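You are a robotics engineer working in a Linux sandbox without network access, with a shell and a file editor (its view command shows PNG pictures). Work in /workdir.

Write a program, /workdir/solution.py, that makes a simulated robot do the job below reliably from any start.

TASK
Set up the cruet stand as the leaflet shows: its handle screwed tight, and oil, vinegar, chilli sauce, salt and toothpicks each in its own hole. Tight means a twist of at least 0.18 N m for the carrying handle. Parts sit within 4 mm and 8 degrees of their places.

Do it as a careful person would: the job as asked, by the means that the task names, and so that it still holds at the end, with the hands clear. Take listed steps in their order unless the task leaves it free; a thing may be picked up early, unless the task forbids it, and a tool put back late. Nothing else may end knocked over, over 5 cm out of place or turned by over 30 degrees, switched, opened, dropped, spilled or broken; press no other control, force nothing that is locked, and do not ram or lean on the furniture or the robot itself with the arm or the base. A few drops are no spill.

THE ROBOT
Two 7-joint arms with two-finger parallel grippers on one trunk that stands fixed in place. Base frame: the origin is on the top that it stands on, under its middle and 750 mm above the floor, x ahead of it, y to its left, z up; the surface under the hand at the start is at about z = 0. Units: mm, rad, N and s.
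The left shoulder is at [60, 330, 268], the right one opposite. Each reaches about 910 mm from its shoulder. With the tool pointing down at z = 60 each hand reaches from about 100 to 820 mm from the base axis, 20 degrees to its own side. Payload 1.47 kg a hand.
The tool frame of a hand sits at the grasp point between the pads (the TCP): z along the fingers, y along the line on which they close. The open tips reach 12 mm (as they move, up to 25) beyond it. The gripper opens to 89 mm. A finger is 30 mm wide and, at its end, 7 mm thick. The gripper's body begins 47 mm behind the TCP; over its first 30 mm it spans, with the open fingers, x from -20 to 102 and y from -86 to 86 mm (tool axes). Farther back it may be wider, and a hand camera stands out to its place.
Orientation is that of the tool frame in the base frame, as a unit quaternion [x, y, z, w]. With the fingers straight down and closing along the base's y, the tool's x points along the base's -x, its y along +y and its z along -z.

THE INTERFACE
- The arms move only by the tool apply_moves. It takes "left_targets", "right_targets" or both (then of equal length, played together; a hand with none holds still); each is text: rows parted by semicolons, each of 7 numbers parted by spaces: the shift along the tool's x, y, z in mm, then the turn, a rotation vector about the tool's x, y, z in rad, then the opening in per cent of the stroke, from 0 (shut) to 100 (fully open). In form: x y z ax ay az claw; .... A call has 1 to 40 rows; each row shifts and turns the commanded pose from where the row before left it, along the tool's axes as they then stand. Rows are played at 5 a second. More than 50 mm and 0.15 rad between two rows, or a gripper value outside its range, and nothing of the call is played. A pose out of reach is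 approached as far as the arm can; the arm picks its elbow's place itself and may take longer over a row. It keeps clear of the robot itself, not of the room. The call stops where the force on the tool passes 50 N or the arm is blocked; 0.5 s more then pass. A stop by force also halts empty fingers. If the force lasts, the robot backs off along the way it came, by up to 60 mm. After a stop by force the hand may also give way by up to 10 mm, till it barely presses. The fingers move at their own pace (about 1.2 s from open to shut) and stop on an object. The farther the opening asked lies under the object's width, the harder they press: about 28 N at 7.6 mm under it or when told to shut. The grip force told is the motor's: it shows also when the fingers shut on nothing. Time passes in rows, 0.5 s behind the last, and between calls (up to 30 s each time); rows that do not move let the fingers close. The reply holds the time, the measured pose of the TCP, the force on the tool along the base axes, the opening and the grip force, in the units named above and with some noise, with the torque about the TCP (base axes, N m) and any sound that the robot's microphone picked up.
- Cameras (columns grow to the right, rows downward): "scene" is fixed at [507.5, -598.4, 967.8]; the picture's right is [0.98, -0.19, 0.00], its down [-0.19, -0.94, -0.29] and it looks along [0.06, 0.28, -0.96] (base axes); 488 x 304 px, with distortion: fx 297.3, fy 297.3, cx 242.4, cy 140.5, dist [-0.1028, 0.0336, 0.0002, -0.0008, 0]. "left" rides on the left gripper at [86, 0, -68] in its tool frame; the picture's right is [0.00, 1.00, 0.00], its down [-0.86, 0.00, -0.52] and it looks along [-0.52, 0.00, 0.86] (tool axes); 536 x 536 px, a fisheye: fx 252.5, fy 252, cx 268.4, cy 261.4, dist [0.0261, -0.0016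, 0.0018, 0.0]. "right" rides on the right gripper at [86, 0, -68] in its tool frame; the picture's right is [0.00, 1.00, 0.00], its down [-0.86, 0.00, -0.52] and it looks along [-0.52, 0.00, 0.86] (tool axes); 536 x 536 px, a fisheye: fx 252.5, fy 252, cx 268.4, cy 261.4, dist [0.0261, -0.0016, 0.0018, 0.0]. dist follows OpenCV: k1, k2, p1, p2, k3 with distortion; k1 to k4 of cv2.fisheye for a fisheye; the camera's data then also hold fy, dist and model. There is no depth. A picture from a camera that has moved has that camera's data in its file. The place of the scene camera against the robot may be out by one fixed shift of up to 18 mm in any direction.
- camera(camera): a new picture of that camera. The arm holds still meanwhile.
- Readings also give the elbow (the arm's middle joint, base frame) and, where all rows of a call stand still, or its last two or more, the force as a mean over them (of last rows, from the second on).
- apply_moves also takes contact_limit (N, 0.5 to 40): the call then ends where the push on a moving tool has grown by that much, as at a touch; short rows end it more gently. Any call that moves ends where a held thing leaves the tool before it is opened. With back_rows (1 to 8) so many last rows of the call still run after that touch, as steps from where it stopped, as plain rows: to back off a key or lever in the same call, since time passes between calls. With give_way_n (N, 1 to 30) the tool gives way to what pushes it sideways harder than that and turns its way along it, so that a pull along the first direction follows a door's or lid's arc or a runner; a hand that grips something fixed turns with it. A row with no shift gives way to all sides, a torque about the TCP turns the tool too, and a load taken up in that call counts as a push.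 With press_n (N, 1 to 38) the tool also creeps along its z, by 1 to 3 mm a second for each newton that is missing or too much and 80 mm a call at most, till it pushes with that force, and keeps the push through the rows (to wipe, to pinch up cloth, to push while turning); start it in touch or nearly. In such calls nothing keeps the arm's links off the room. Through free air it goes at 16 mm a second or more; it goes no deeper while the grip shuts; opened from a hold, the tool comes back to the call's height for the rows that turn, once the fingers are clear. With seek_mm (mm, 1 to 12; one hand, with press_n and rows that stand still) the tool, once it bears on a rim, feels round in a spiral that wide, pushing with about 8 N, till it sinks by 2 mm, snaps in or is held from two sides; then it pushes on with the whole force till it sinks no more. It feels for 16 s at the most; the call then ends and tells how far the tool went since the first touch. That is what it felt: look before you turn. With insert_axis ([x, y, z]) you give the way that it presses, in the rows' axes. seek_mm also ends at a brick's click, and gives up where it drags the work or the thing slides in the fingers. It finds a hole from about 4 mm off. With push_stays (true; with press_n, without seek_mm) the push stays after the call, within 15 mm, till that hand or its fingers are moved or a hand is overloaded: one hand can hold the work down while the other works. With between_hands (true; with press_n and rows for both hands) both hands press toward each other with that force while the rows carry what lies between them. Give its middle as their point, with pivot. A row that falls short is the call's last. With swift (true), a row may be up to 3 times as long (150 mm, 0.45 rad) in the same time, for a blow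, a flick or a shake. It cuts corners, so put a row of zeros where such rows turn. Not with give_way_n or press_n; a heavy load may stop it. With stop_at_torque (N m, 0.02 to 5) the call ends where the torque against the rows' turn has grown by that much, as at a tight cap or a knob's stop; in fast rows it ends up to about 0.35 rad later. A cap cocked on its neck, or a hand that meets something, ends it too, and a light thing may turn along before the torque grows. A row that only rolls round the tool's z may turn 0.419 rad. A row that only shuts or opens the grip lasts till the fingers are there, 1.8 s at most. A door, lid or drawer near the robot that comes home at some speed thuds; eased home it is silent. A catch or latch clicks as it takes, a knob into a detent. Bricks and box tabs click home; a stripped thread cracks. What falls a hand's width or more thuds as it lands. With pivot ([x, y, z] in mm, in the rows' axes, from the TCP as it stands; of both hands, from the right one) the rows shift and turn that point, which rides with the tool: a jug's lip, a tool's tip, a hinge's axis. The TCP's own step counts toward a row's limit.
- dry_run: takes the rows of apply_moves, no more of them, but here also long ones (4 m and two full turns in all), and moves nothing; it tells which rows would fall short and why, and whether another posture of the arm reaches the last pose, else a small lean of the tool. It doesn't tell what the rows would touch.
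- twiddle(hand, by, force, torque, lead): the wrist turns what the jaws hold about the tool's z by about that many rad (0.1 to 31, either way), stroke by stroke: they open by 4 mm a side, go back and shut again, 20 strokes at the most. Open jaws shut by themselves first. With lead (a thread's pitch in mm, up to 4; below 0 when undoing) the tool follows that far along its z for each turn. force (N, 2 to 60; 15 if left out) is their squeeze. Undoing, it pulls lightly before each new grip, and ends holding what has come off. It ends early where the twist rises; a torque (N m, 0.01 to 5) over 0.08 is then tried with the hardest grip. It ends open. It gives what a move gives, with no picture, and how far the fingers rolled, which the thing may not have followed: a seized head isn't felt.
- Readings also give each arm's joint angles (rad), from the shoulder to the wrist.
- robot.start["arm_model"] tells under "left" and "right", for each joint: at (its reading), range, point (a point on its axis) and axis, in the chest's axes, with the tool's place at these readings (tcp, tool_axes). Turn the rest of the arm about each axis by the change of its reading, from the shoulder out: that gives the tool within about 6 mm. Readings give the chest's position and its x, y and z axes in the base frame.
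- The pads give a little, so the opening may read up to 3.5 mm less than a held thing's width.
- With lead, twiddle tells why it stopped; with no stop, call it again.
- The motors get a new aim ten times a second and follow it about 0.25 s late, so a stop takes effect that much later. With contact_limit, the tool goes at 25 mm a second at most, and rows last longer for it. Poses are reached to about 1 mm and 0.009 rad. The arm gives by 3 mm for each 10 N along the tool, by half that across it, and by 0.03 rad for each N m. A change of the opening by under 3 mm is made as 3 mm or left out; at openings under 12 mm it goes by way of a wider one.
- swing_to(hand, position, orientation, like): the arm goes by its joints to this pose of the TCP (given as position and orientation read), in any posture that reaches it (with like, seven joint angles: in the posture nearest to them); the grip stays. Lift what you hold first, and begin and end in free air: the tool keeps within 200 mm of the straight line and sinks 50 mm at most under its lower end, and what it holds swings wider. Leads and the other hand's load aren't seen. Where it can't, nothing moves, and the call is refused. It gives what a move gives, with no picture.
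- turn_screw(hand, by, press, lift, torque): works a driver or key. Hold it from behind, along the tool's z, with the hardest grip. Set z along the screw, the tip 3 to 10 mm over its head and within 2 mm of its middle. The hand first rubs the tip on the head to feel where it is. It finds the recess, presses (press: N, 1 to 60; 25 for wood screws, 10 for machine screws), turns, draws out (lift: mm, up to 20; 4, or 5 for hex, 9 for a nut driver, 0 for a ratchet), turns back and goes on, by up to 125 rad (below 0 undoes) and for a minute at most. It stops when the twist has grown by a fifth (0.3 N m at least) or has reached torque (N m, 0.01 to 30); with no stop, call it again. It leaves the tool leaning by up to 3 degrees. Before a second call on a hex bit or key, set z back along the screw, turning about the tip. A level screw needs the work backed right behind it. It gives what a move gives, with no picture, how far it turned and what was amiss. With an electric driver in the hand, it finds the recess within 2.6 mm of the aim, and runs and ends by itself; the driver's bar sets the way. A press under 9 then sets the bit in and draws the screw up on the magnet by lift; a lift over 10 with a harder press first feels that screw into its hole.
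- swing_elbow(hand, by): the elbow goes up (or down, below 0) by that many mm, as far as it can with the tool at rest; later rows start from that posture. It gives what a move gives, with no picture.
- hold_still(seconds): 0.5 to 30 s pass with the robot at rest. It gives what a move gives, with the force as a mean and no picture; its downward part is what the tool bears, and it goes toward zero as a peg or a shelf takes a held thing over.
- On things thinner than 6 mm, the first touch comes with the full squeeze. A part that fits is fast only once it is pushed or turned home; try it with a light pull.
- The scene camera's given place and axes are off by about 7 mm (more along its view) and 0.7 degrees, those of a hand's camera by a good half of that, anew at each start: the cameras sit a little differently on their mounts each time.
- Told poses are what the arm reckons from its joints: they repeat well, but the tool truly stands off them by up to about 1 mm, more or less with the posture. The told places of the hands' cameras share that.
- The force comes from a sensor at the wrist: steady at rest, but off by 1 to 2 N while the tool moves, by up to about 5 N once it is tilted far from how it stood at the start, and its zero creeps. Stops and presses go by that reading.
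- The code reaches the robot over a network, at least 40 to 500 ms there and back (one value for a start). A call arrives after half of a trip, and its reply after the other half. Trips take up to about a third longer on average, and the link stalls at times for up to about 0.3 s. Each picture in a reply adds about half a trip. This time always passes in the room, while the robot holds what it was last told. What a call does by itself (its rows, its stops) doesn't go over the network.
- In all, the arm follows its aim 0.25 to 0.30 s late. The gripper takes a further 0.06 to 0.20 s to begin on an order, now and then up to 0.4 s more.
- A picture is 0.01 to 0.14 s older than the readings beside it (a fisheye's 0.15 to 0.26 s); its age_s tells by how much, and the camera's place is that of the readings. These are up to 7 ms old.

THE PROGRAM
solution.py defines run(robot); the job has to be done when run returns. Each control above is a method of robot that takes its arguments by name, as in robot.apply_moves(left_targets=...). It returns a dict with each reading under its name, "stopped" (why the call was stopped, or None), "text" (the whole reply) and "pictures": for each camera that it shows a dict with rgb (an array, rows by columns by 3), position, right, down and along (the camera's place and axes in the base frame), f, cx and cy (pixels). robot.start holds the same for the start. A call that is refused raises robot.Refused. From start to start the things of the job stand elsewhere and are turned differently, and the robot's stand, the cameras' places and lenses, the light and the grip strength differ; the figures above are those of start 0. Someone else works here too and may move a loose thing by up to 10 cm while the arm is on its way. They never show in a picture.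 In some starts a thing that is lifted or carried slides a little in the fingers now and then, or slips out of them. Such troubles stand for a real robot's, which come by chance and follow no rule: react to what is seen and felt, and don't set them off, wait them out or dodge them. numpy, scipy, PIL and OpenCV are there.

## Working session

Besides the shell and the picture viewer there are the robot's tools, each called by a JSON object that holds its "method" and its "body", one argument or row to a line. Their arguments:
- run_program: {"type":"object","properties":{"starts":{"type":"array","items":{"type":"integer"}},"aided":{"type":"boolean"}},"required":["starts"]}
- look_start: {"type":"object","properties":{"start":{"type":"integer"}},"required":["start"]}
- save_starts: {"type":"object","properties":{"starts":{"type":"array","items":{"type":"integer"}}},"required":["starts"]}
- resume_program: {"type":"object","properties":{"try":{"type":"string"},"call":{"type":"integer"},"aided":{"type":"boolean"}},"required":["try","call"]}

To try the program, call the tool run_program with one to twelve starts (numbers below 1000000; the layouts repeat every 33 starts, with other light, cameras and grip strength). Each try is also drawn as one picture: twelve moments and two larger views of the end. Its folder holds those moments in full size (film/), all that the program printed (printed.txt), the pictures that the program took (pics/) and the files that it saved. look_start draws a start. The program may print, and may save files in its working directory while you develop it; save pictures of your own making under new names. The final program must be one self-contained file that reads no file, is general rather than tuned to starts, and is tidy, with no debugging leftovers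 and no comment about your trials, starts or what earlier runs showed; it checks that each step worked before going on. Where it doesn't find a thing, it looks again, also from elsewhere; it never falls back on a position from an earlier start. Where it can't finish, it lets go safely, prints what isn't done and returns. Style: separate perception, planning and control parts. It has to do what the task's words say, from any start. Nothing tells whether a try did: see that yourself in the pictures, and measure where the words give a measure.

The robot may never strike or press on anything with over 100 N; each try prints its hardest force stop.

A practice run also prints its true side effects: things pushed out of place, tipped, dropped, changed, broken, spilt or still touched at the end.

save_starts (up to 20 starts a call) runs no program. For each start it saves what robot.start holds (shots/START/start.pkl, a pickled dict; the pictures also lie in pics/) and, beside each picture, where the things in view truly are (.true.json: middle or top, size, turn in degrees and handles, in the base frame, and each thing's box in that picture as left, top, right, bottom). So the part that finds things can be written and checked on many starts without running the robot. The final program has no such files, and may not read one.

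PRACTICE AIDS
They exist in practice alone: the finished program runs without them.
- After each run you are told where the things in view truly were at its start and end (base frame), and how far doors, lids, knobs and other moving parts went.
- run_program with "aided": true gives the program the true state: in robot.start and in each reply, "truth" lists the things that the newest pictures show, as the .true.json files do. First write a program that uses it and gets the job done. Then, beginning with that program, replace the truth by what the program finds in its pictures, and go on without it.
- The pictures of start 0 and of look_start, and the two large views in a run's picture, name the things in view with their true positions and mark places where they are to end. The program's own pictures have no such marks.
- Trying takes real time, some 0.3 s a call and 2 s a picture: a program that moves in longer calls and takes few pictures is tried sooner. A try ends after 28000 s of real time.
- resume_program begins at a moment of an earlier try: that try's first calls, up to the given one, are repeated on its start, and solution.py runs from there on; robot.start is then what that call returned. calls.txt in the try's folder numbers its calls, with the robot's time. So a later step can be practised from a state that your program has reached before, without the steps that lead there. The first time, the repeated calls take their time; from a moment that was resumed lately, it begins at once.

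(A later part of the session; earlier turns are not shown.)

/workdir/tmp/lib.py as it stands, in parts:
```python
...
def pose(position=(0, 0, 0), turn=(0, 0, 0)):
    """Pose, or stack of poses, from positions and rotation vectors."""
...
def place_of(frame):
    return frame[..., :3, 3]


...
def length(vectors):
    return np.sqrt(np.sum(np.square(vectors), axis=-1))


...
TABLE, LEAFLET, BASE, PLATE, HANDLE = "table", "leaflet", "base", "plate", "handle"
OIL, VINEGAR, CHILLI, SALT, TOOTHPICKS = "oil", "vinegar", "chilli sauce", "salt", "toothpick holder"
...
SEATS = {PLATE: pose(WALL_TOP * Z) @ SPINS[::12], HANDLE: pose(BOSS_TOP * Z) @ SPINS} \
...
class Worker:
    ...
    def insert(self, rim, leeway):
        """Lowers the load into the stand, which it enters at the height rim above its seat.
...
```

{"method": "run_program", "body": {
  "starts": [404,407,410,413,416,419,422,425,428,430,438,447]
}}

```text
start 404: the program ran to its end; ended at 702 s after 369 calls; force stops 0; side effects: none; picture: runs/050_start404/film.png
truly, at the start (base frame, mm): cruet base middle [434.0, -268.0, 37.0], turned 68.0 degrees; cruet plate middle [271.0, -498.0, 10.0], turned 138.0 degrees; olive oil cruet middle [721.0, -332.0, 63.0], turned -158.0 degrees; vinegar cruet middle [575.0, -442.0, 63.0], turned 109.0 degrees; chilli sauce cruet middle [613.0, -66.0, 48.0], turned 42.0 degrees; salt shaker middle [664.0, -168.0, 35.0], turned -150.0 degrees; toothpick holder middle [353.0, -412.0, 38.0], turned -115.0 degrees; carrying handle middle [669.0, -309.0, 14.0], turned 21.0 degrees; leaflet middle [253.0, -71.0, 133.0], turned 51.0 degrees
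truly, at the end (base frame, mm): cruet base middle [434.0, -268.0, 37.0], turned 73.0 degrees; cruet plate middle [434.0, -268.0, 52.0], turned -107.0 degrees; olive oil cruet middle [472.0, -225.0, 77.0], turned -159.0 degrees; vinegar cruet middle [443.0, -325.0, 77.0], turned -163.0 degrees; chilli sauce cruet middle [400.0, -257.0, 62.0], turned -32.0 degrees; salt shaker middle [420.0, -205.0, 49.0], turned 166.0 degrees; toothpick holder middle [388.0, -311.0, 52.0], turned 159.0 degrees; carrying handle middle [434.0, -268.0, 117.0], turned -71.0 degrees; leaflet middle [253.0, -71.0, 133.0], turned 51.0 degrees
Setback: the handle had to be laid in the open first.
All parts are in their places. The handle is tight, at 0.26 N m.

start 407: the program ran to its end; ended at 787 s after 378 calls; force stops 0; side effects: none; picture: runs/050_start407/film.png
truly, at the start (base frame, mm): cruet base middle [300.0, 460.0, 37.0], turned 180.0 degrees; cruet plate middle [537.0, 472.0, 10.0], turned 12.0 degrees; olive oil cruet middle [179.0, 571.0, 63.0], turned -61.0 degrees; vinegar cruet middle [65.0, 501.0, 63.0], turned -177.0 degrees; chilli sauce cruet middle [219.0, 334.0, 48.0], turned 147.0 degrees; salt shaker middle [390.0, 345.0, 35.0], turned 1.0 degrees; toothpick holder middle [103.0, 584.0, 38.0], turned 58.0 degrees; carrying handle middle [309.0, 615.0, 14.0], turned 88.0 degrees; leaflet middle [293.0, 145.0, 133.0], turned -177.0 degrees
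truly, at the end (base frame, mm): cruet base middle [300.0, 459.0, 37.0], turned -178.0 degrees; cruet plate middle [300.0, 458.0, 52.0], turned 2.0 degrees; olive oil cruet middle [247.0, 480.0, 77.0], turned -41.0 degrees; vinegar cruet middle [351.0, 484.0, 77.0], turned 112.0 degrees; chilli sauce cruet middle [300.0, 422.0, 62.0], turned 59.0 degrees; salt shaker middle [244.0, 424.0, 49.0], turned -13.0 degrees; toothpick holder middle [357.0, 428.0, 52.0], turned -86.0 degrees; carrying handle middle [300.0, 459.0, 117.0], turned 7.0 degrees; leaflet middle [293.0, 145.0, 133.0], turned -177.0 degrees
All parts are in their places. The handle is tight, at 0.25 N m.

start 410: the program ran to its end; ended at 609 s after 350 calls; force stops 0; side effects: none; picture: runs/050_start410/film.png
truly, at the start (base frame, mm): cruet base middle [435.0, -216.0, 37.0], turned -145.0 degrees; cruet plate middle [365.0, -515.0, 10.0], turned -144.0 degrees; olive oil cruet middle [628.0, -349.0, 63.0], turned -29.0 degrees; vinegar cruet middle [594.0, -268.0, 63.0], turned 40.0 degrees; chilli sauce cruet middle [546.0, -386.0, 48.0], turned 39.0 degrees; salt shaker middle [485.0, -334.0, 35.0], turned 157.0 degrees; toothpick holder middle [719.0, -272.0, 38.0], turned -87.0 degrees; carrying handle middle [306.0, -347.0, 14.0], turned -125.0 degrees; leaflet middle [215.0, -56.0, 133.0], turned 45.0 degrees
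truly, at the end (base frame, mm): cruet base middle [437.0, -217.0, 37.0], turned -148.0 degrees; cruet plate middle [437.0, -217.0, 52.0], turned -148.0 degrees; olive oil cruet middle [495.0, -210.0, 77.0], turned 9.0 degrees; vinegar cruet middle [406.0, -265.0, 77.0], turned -30.0 degrees; chilli sauce cruet middle [418.0, -187.0, 62.0], turned 114.0 degrees; salt shaker middle [467.0, -160.0, 49.0], turned -41.0 degrees; toothpick holder middle [374.0, -220.0, 52.0], turned -173.0 degrees; carrying handle middle [437.0, -217.0, 117.0], turned 75.0 degrees; leaflet middle [215.0, -56.0, 133.0], turned 45.0 degrees
All parts are in their places. The handle is tight, at 0.29 N m.

start 413: the program ran to its end; ended at 728 s after 420 calls; force stops 0; side effects: none; picture: runs/050_start413/film.png
truly, at the start (base frame, mm): cruet base middle [453.0, -222.0, 37.0], turned -48.0 degrees; cruet plate middle [278.0, -272.0, 10.0], turned 139.0 degrees; olive oil cruet middle [568.0, -71.0, 63.0], turned -139.0 degrees; vinegar cruet middle [461.0, -59.0, 63.0], turned -129.0 degrees; chilli sauce cruet middle [612.0, -153.0, 48.0], turned 167.0 degrees; salt shaker middle [552.0, -347.0, 35.0], turned 60.0 degrees; toothpick holder middle [582.0, -200.0, 38.0], turned -40.0 degrees; carrying handle middle [423.0, -460.0, 14.0], turned 16.0 degrees; leaflet middle [204.0, -35.0, 133.0], turned 45.0 degrees
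truly, at the end (base frame, mm): cruet base middle [452.0, -221.0, 37.0], turned -48.0 degrees; cruet plate middle [452.0, -221.0, 52.0], turned 132.0 degrees; olive oil cruet middle [468.0, -276.0, 77.0], turned -62.0 degrees; vinegar cruet middle [399.0, -197.0, 77.0], turned 171.0 degrees; chilli sauce cruet middle [479.0, -198.0, 62.0], turned 115.0 degrees; salt shaker middle [513.0, -241.0, 49.0], turned 130.0 degrees; toothpick holder middle [439.0, -157.0, 52.0], turned -46.0 degrees; carrying handle middle [452.0, -221.0, 117.0], turned -54.0 degrees; leaflet middle [204.0, -35.0, 133.0], turned 45.0 degrees
Setback: the handle is not in the fingers.
Setback: the oil is not in the fingers.
Setback: the oil didn't come to rest in its place.
All parts are in their places. The handle is tight, at 0.31 N m.

start 416: the program ran to its end; ended at 870 s after 434 calls; force stops 0; side effects: none; picture: runs/050_start416/film.png
truly, at the start (base frame, mm): cruet base middle [374.0, 342.0, 37.0], turned 141.0 degrees; cruet plate middle [657.0, 264.0, 10.0], turned -8.0 degrees; olive oil cruet middle [226.0, 435.0, 63.0], turned -172.0 degrees; vinegar cruet middle [332.0, 538.0, 63.0], turned 154.0 degrees; chilli sauce cruet middle [346.0, 625.0, 48.0], turned -95.0 degrees; salt shaker middle [499.0, 470.0, 35.0], turned 38.0 degrees; toothpick holder middle [432.0, 502.0, 38.0], turned -115.0 degrees; carrying handle middle [426.0, 595.0, 14.0], turned -169.0 degrees; leaflet middle [298.0, 54.0, 133.0], turned 124.0 degrees
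truly, at the end (base frame, mm): cruet base middle [373.0, 341.0, 37.0], turned 142.0 degrees; cruet plate middle [373.0, 340.0, 52.0], turned -38.0 degrees; olive oil cruet middle [347.0, 390.0, 77.0], turned -96.0 degrees; vinegar cruet middle [428.0, 326.0, 77.0], turned 26.0 degrees; chilli sauce cruet middle [351.0, 312.0, 62.0], turned 92.0 degrees; salt shaker middle [309.0, 351.0, 49.0], turned 101.0 degrees; toothpick holder middle [397.0, 281.0, 52.0], turned 166.0 degrees; carrying handle middle [373.0, 341.0, 117.0], turned -147.0 degrees; leaflet middle [298.0, 54.0, 133.0], turned 124.0 degrees
Setback: the handle is not in the fingers.
Setback: the salt is not in the fingers.
All parts are in their places. The handle is tight, at 0.26 N m.

start 419: the program ran to its end; ended at 733 s after 349 calls; force stops 0; side effects: none; picture: runs/050_start419/film.png
truly, at the start (base frame, mm): cruet base middle [477.0, 237.0, 37.0], turned -5.0 degrees; cruet plate middle [728.0, 259.0, 10.0], turned 129.0 degrees; olive oil cruet middle [250.0, 354.0, 63.0], turned 98.0 degrees; vinegar cruet middle [389.0, 395.0, 63.0], turned -4.0 degrees; chilli sauce cruet middle [313.0, 551.0, 48.0], turned 11.0 degrees; salt shaker middle [385.0, 572.0, 35.0], turned -127.0 degrees; toothpick holder middle [289.0, 427.0, 38.0], turned -60.0 degrees; carrying handle middle [484.0, 487.0, 14.0], turned 48.0 degrees; leaflet middle [280.0, 74.0, 133.0], turned 143.0 degrees
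truly, at the end (base frame, mm): cruet base middle [479.0, 236.0, 37.0], turned -3.0 degrees; cruet plate middle [480.0, 236.0, 52.0], turned 177.0 degrees; olive oil cruet middle [529.0, 211.0, 77.0], turned 36.0 degrees; vinegar cruet middle [427.0, 215.0, 77.0], turned 54.0 degrees; chilli sauce cruet middle [482.0, 272.0, 62.0], turned 68.0 degrees; salt shaker middle [538.0, 266.0, 49.0], turned 94.0 degrees; toothpick holder middle [425.0, 271.0, 52.0], turned 28.0 degrees; carrying handle middle [479.0, 236.0, 117.0], turned -5.0 degrees; leaflet middle [280.0, 74.0, 133.0], turned 143.0 degrees
All parts are in their places. The handle is tight, at 0.26 N m.

start 422: the program ran to its end; ended at 826 s after 415 calls; force stops 0; side effects: none; picture: runs/050_start422/film.png
truly, at the start (base frame, mm): cruet base middle [453.0, -359.0, 37.0], turned 179.0 degrees; cruet plate middle [354.0, -525.0, 10.0], turned 135.0 degrees; olive oil cruet middle [520.0, -142.0, 63.0], turned 40.0 degrees; vinegar cruet middle [612.0, -448.0, 63.0], turned 143.0 degrees; chilli sauce cruet middle [717.0, -354.0, 48.0], turned -94.0 degrees; salt shaker middle [673.0, -274.0, 35.0], turned 84.0 degrees; toothpick holder middle [741.0, -235.0, 38.0], turned -52.0 degrees; carrying handle middle [634.0, -157.0, 14.0], turned -89.0 degrees; leaflet middle [289.0, -68.0, 133.0], turned 47.0 degrees
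truly, at the end (base frame, mm): cruet base middle [453.0, -358.0, 37.0], turned 179.0 degrees; cruet plate middle [453.0, -358.0, 52.0], turned 179.0 degrees; olive oil cruet middle [503.0, -383.0, 77.0], turned -35.0 degrees; vinegar cruet middle [400.0, -381.0, 77.0], turned -142.0 degrees; chilli sauce cruet middle [454.0, -322.0, 62.0], turned 122.0 degrees; salt shaker middle [510.0, -328.0, 49.0], turned -115.0 degrees; toothpick holder middle [398.0, -324.0, 52.0], turned -156.0 degrees; carrying handle middle [453.0, -358.0, 117.0], turned -156.0 degrees; leaflet middle [289.0, -68.0, 133.0], turned 47.0 degrees
Setback: the plate is not in the fingers.
All parts are in their places. The handle is tight, at 0.27 N m.

start 425: the program ran to its end; ended at 693 s after 392 calls; force stops 0; side effects: none; picture: runs/050_start425/film.png
truly, at the start (base frame, mm): cruet base middle [431.0, 332.0, 37.0], turned -56.0 degrees; cruet plate middle [686.0, 299.0, 10.0], turned 44.0 degrees; olive oil cruet middle [451.0, 515.0, 63.0], turned 76.0 degrees; vinegar cruet middle [383.0, 672.0, 63.0], turned -2.0 degrees; chilli sauce cruet middle [274.0, 513.0, 48.0], turned -85.0 degrees; salt shaker middle [128.0, 440.0, 35.0], turned -66.0 degrees; toothpick holder middle [357.0, 518.0, 38.0], turned -58.0 degrees; carrying handle middle [587.0, 445.0, 14.0], turned 60.0 degrees; leaflet middle [333.0, 146.0, 133.0], turned 135.0 degrees
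truly, at the end (base frame, mm): cruet base middle [433.0, 331.0, 37.0], turned -54.0 degrees; cruet plate middle [434.0, 332.0, 52.0], turned -54.0 degrees; olive oil cruet middle [423.0, 387.0, 77.0], turned 126.0 degrees; vinegar cruet middle [483.0, 304.0, 77.0], turned -42.0 degrees; chilli sauce cruet middle [405.0, 310.0, 62.0], turned 86.0 degrees; salt shaker middle [375.0, 358.0, 49.0], turned 123.0 degrees; toothpick holder middle [441.0, 267.0, 52.0], turned 127.0 degrees; carrying handle middle [433.0, 331.0, 117.0], turned -85.0 degrees; leaflet middle [333.0, 146.0, 133.0], turned 135.0 degrees
Setback: the plate is no longer where it was.
All parts are in their places. The handle is tight, at 0.27 N m.

start 428: the program ran to its end; ended at 665 s after 351 calls; force stops 0; side effects: none; picture: runs/050_start428/film.png
truly, at the start (base frame, mm): cruet base middle [366.0, 226.0, 37.0], turned -132.0 degrees; cruet plate middle [581.0, 129.0, 10.0], turned -153.0 degrees; olive oil cruet middle [495.0, 358.0, 63.0], turned -63.0 degrees; vinegar cruet middle [362.0, 455.0, 63.0], turned 144.0 degrees; chilli sauce cruet middle [277.0, 325.0, 48.0], turned 5.0 degrees; salt shaker middle [535.0, 269.0, 35.0], turned -110.0 degrees; toothpick holder middle [269.0, 558.0, 38.0], turned -27.0 degrees; carrying handle middle [358.0, 560.0, 14.0], turned 139.0 degrees; leaflet middle [219.0, 38.0, 133.0], turned 132.0 degrees
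truly, at the end (base frame, mm): cruet base middle [367.0, 226.0, 37.0], turned -132.0 degrees; cruet plate middle [367.0, 226.0, 52.0], turned -132.0 degrees; olive oil cruet middle [419.0, 249.0, 77.0], turned -92.0 degrees; vinegar cruet middle [350.0, 171.0, 77.0], turned -169.0 degrees; chilli sauce cruet middle [341.0, 250.0, 62.0], turned 143.0 degrees; salt shaker middle [381.0, 289.0, 49.0], turned 164.0 degrees; toothpick holder middle [306.0, 207.0, 52.0], turned -86.0 degrees; carrying handle middle [367.0, 226.0, 117.0], turned 35.0 degrees; leaflet middle [219.0, 38.0, 133.0], turned 132.0 degrees
All parts are in their places. The handle is tight, at 0.29 N m.

start 430: the program ran to its end; ended at 598 s after 351 calls; force stops 0; side effects: none; picture: runs/050_start430/film.png
truly, at the start (base frame, mm): cruet base middle [510.0, 390.0, 37.0], turned -37.0 degrees; cruet plate middle [680.0, 254.0, 10.0], turned -133.0 degrees; olive oil cruet middle [304.0, 374.0, 63.0], turned -42.0 degrees; vinegar cruet middle [462.0, 262.0, 63.0], turned 38.0 degrees; chilli sauce cruet middle [430.0, 522.0, 48.0], turned -154.0 degrees; salt shaker middle [355.0, 501.0, 35.0], turned -110.0 degrees; toothpick holder middle [433.0, 623.0, 38.0], turned 96.0 degrees; carrying handle middle [380.0, 302.0, 14.0], turned -155.0 degrees; leaflet middle [271.0, 88.0, 133.0], turned 130.0 degrees
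truly, at the end (base frame, mm): cruet base middle [511.0, 390.0, 37.0], turned -39.0 degrees; cruet plate middle [512.0, 390.0, 52.0], turned -39.0 degrees; olive oil cruet middle [488.0, 441.0, 77.0], turned 38.0 degrees; vinegar cruet middle [567.0, 376.0, 77.0], turned -77.0 degrees; chilli sauce cruet middle [490.0, 362.0, 62.0], turned 2.0 degrees; salt shaker middle [449.0, 401.0, 49.0], turned -107.0 degrees; toothpick holder middle [535.0, 330.0, 52.0], turned -65.0 degrees; carrying handle middle [511.0, 390.0, 117.0], turned -119.0 degrees; leaflet middle [271.0, 88.0, 133.0], turned 130.0 degrees
All parts are in their places. The handle is tight, at 0.29 N m.

start 438: the program ran to its end; ended at 839 s after 432 calls; force stops 0; side effects: none; picture: runs/050_start438/film.png
truly, at the start (base frame, mm): cruet base middle [372.0, 353.0, 37.0], turned 49.0 degrees; cruet plate middle [624.0, 223.0, 10.0], turned -40.0 degrees; olive oil cruet middle [379.0, 568.0, 63.0], turned 11.0 degrees; vinegar cruet middle [228.0, 380.0, 63.0], turned -176.0 degrees; chilli sauce cruet middle [275.0, 457.0, 48.0], turned -165.0 degrees; salt shaker middle [540.0, 523.0, 35.0], turned -4.0 degrees; toothpick holder middle [690.0, 337.0, 38.0], turned -165.0 degrees; carrying handle middle [533.0, 354.0, 14.0], turned 61.0 degrees; leaflet middle [325.0, 33.0, 133.0], turned 132.0 degrees
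truly, at the end (base frame, mm): cruet base middle [373.0, 352.0, 37.0], turned 52.0 degrees; cruet plate middle [372.0, 352.0, 52.0], turned -127.0 degrees; olive oil cruet middle [423.0, 378.0, 77.0], turned -10.0 degrees; vinegar cruet middle [359.0, 297.0, 77.0], turned 46.0 degrees; chilli sauce cruet middle [343.0, 373.0, 62.0], turned -42.0 degrees; salt shaker middle [381.0, 415.0, 49.0], turned 59.0 degrees; toothpick holder middle [314.0, 327.0, 52.0], turned 42.0 degrees; carrying handle middle [373.0, 352.0, 117.0], turned 52.0 degrees; leaflet middle [325.0, 33.0, 133.0], turned 132.0 degrees
Setback: the plate is not in the fingers.
Setback: the plate is not in the fingers.
All parts are in their places. The handle is tight, at 0.32 N m.

start 447: the program ran to its end; ended at 707 s after 347 calls; force stops 0; side effects: none; picture: runs/050_start447/film.png
truly, at the start (base frame, mm): cruet base middle [499.0, 242.0, 37.0], turned -42.0 degrees; cruet plate middle [675.0, 160.0, 10.0], turned 45.0 degrees; olive oil cruet middle [373.0, 547.0, 63.0], turned -39.0 degrees; vinegar cruet middle [305.0, 418.0, 63.0], turned 45.0 degrees; chilli sauce cruet middle [370.0, 650.0, 48.0], turned -117.0 degrees; salt shaker middle [261.0, 480.0, 35.0], turned 77.0 degrees; toothpick holder middle [546.0, 490.0, 38.0], turned 55.0 degrees; carrying handle middle [566.0, 384.0, 14.0], turned 147.0 degrees; leaflet middle [308.0, 57.0, 133.0], turned 130.0 degrees
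truly, at the end (base frame, mm): cruet base middle [500.0, 241.0, 37.0], turned -37.0 degrees; cruet plate middle [500.0, 241.0, 52.0], turned -37.0 degrees; olive oil cruet middle [473.0, 293.0, 77.0], turned -152.0 degrees; vinegar cruet middle [555.0, 228.0, 77.0], turned 114.0 degrees; chilli sauce cruet middle [478.0, 213.0, 62.0], turned 101.0 degrees; salt shaker middle [437.0, 249.0, 49.0], turned -80.0 degrees; toothpick holder middle [525.0, 180.0, 52.0], turned -101.0 degrees; carrying handle middle [500.0, 241.0, 117.0], turned 122.0 degrees; leaflet middle [308.0, 57.0, 133.0], turned 130.0 degrees
All parts are in their places. The handle is tight, at 0.27 N m.
```

```bash
cd /workdir; cat > dev/measure050.py <<'E'
import sys,glob;sys.path.insert(0,'tmp')
from lib import *
D={404:[(434,-268),(434,-268,-107),(472,-225),(443,-325),(400,-257),(420,-205),(388,-311),(434,-268)],
407:[(300,459),(300,458,2),(247,480),(351,484),(300,422),(244,424),(357,428),(300,459)],
410:[(437,-217),(437,-217,-148),(495,-210),(406,-265),(418,-187),(467,-160),(374,-220),(437,-217)],
413:[(452,-221),(452,-221,132),(468,-276),(399,-197),(479,-198),(513,-241),(439,-157),(452,-221)],
416:[(373,341),(373,340,-38),(347,390),(428,326),(351,312),(309,351),(397,281),(373,341)],
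419:[(479,236),(480,236,177),(529,211),(427,215),(482,272),(538,266),(425,271),(479,236)],
422:[(453,-358),(453,-358,179),(503,-383),(400,-381),(454,-322),(510,-328),(398,-324),(453,-358)],
425:[(433,331),(434,332,-54),(423,387),(483,304),(405,310),(375,358),(441,267),(433,331)],
428:[(367,226),(367,226,-132),(419,249),(350,171),(341,250),(381,289),(306,207),(367,226)],
430:[(511,390),(512,390,-39),(488,441),(567,376),(490,362),(449,401),(535,330),(511,390)],
438:[(373,352),(372,352,-127),(423,378),(359,297),(343,373),(381,415),(314,327),(373,352)],
447:[(500,241),(500,241,-37),(473,293),(555,228),(478,213),(437,249),(525,180),(500,241)]}
tiles=[]
for s,d in D.items():
    P=pose((*d[1][:2],0),np.radians(d[1][2])*Z)
    print(s,'plate',round(float(length(np.subtract(d[0][:2],d[1][:2]))),1),[round(float(length((place_of(P@SEATS[n][0])[:2]-p))),1) for n,p in zip((OIL,VINEGAR,CHILLI,SALT,TOOTHPICKS,HANDLE),d[2:])])
    f=sorted(glob.glob(f'runs/050_start{s}/pics/*.png'),key=lambda p:int(p.split('/')[-1].split('_')[0]))
    im=cv2.imread(f[-1]);h,w=im.shape[:2]
    c=im[h//2-120:h//2+60,w//2-90:w//2+90]
    c=np.uint8(255*(cv2.resize(c,None,fx=2.2,fy=2.2,interpolation=cv2.INTER_CUBIC)/255)**.7)
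    cv2.putText(c,str(s),(5,22),0,.7,(0,255,255),2);tiles.append(c)
cv2.imwrite('tmp/ends050.png',np.vstack([np.hstack(tiles[i:i+4]) for i in (0,4,8)]))
E
python dev/measure050.py; cat runs/049_*/printed.txt runs/050_*/printed.txt | grep Setback | sort | uniq -c; grep -l "not in the fingers" runs/049_*/printed.txt runs/050_*/printed.txt | wc -l; grep -h "tight" runs/049_*/printed.txt runs/050_*/printed.txt | grep -oE "0\.[0-9]+" | sort | sed -n '1p;$p'; cmp solution.py runs/050_start447/solution.py && cmp solution.py runs/049_start365/solution.py && echo "solution.py is the tested file"
```

```text
404 plate 0.0 [0.3, 1.3, 0.6, 0.2, 1.5, 0.0]
407 plate 1.0 [0.3, 0.2, 1.3, 1.2, 0.1, 1.0]
410 plate 0.0 [1.2, 0.4, 0.5, 0.6, 1.5, 0.0]
413 plate 0.0 [1.0, 1.5, 1.1, 0.3, 1.2, 0.0]
416 plate 1.0 [0.9, 1.2, 0.4, 1.7, 0.8, 1.0]
419 plate 1.0 [2.4, 0.3, 0.1, 1.1, 0.8, 1.0]
422 plate 0.0 [1.6, 0.6, 0.4, 1.1, 1.1, 0.0]
425 plate 1.4 [1.2, 1.0, 0.8, 0.5, 0.9, 1.4]
428 plate 0.0 [0.8, 0.3, 0.8, 0.3, 1.2, 0.0]
430 plate 1.0 [1.4, 0.5, 0.7, 0.9, 0.4, 1.0]
438 plate 1.0 [1.2, 1.3, 0.7, 1.3, 1.3, 1.0]
447 plate 0.0 [1.5, 1.3, 0.8, 1.0, 1.8, 0.0]
      1 Setback: the chilli sauce is not in the fingers.
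      1 Setback: the handle didn't come to rest in its place.
      1 Setback: the handle had to be laid in the open first.
      1 Setback: the handle is no longer where it was.
      2 Setback: the handle is not in the fingers.
      1 Setback: the oil didn't come to rest in its place.
      3 Setback: the oil is not in the fingers.
      3 Setback: the plate is no longer where it was.
      7 Setback: the plate is not in the fingers.
      2 Setback: the salt is not in the fingers.
      1 Setback: the vinegar is not in the fingers.
10
0.25
0.32
solution.py is the tested file
```

View /workdir/tmp/ends050.png

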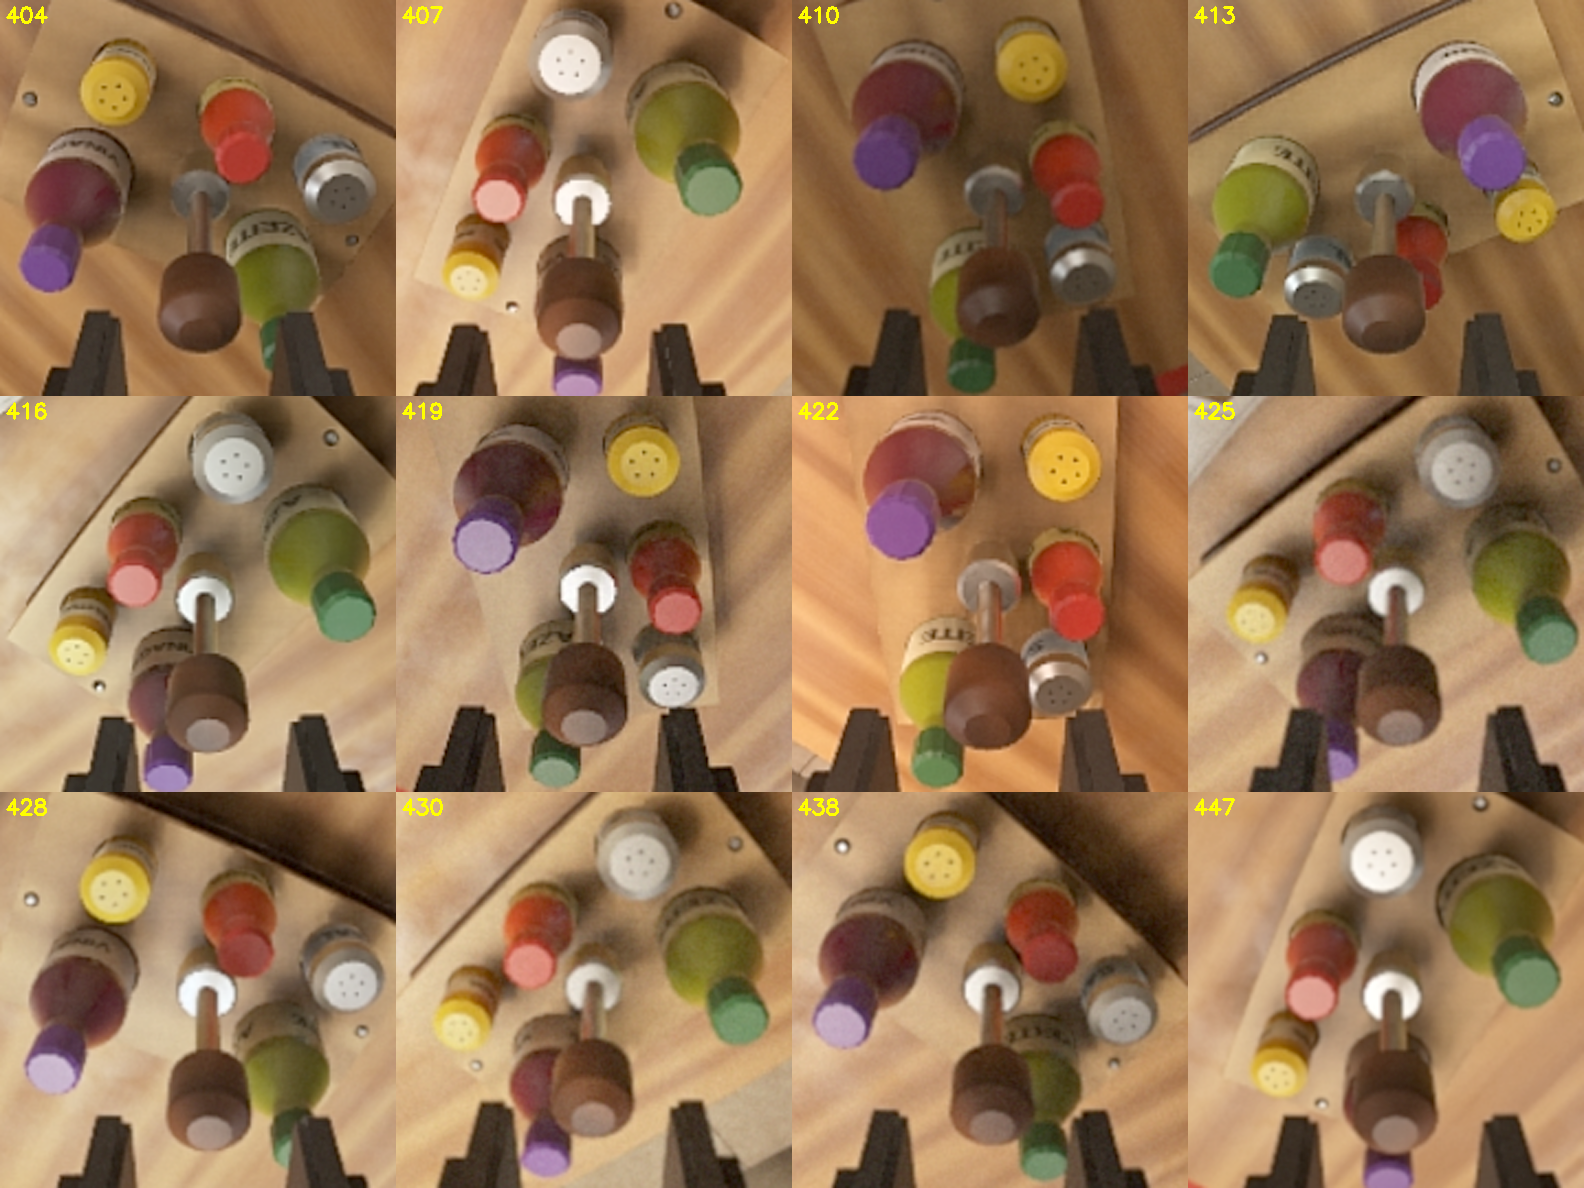

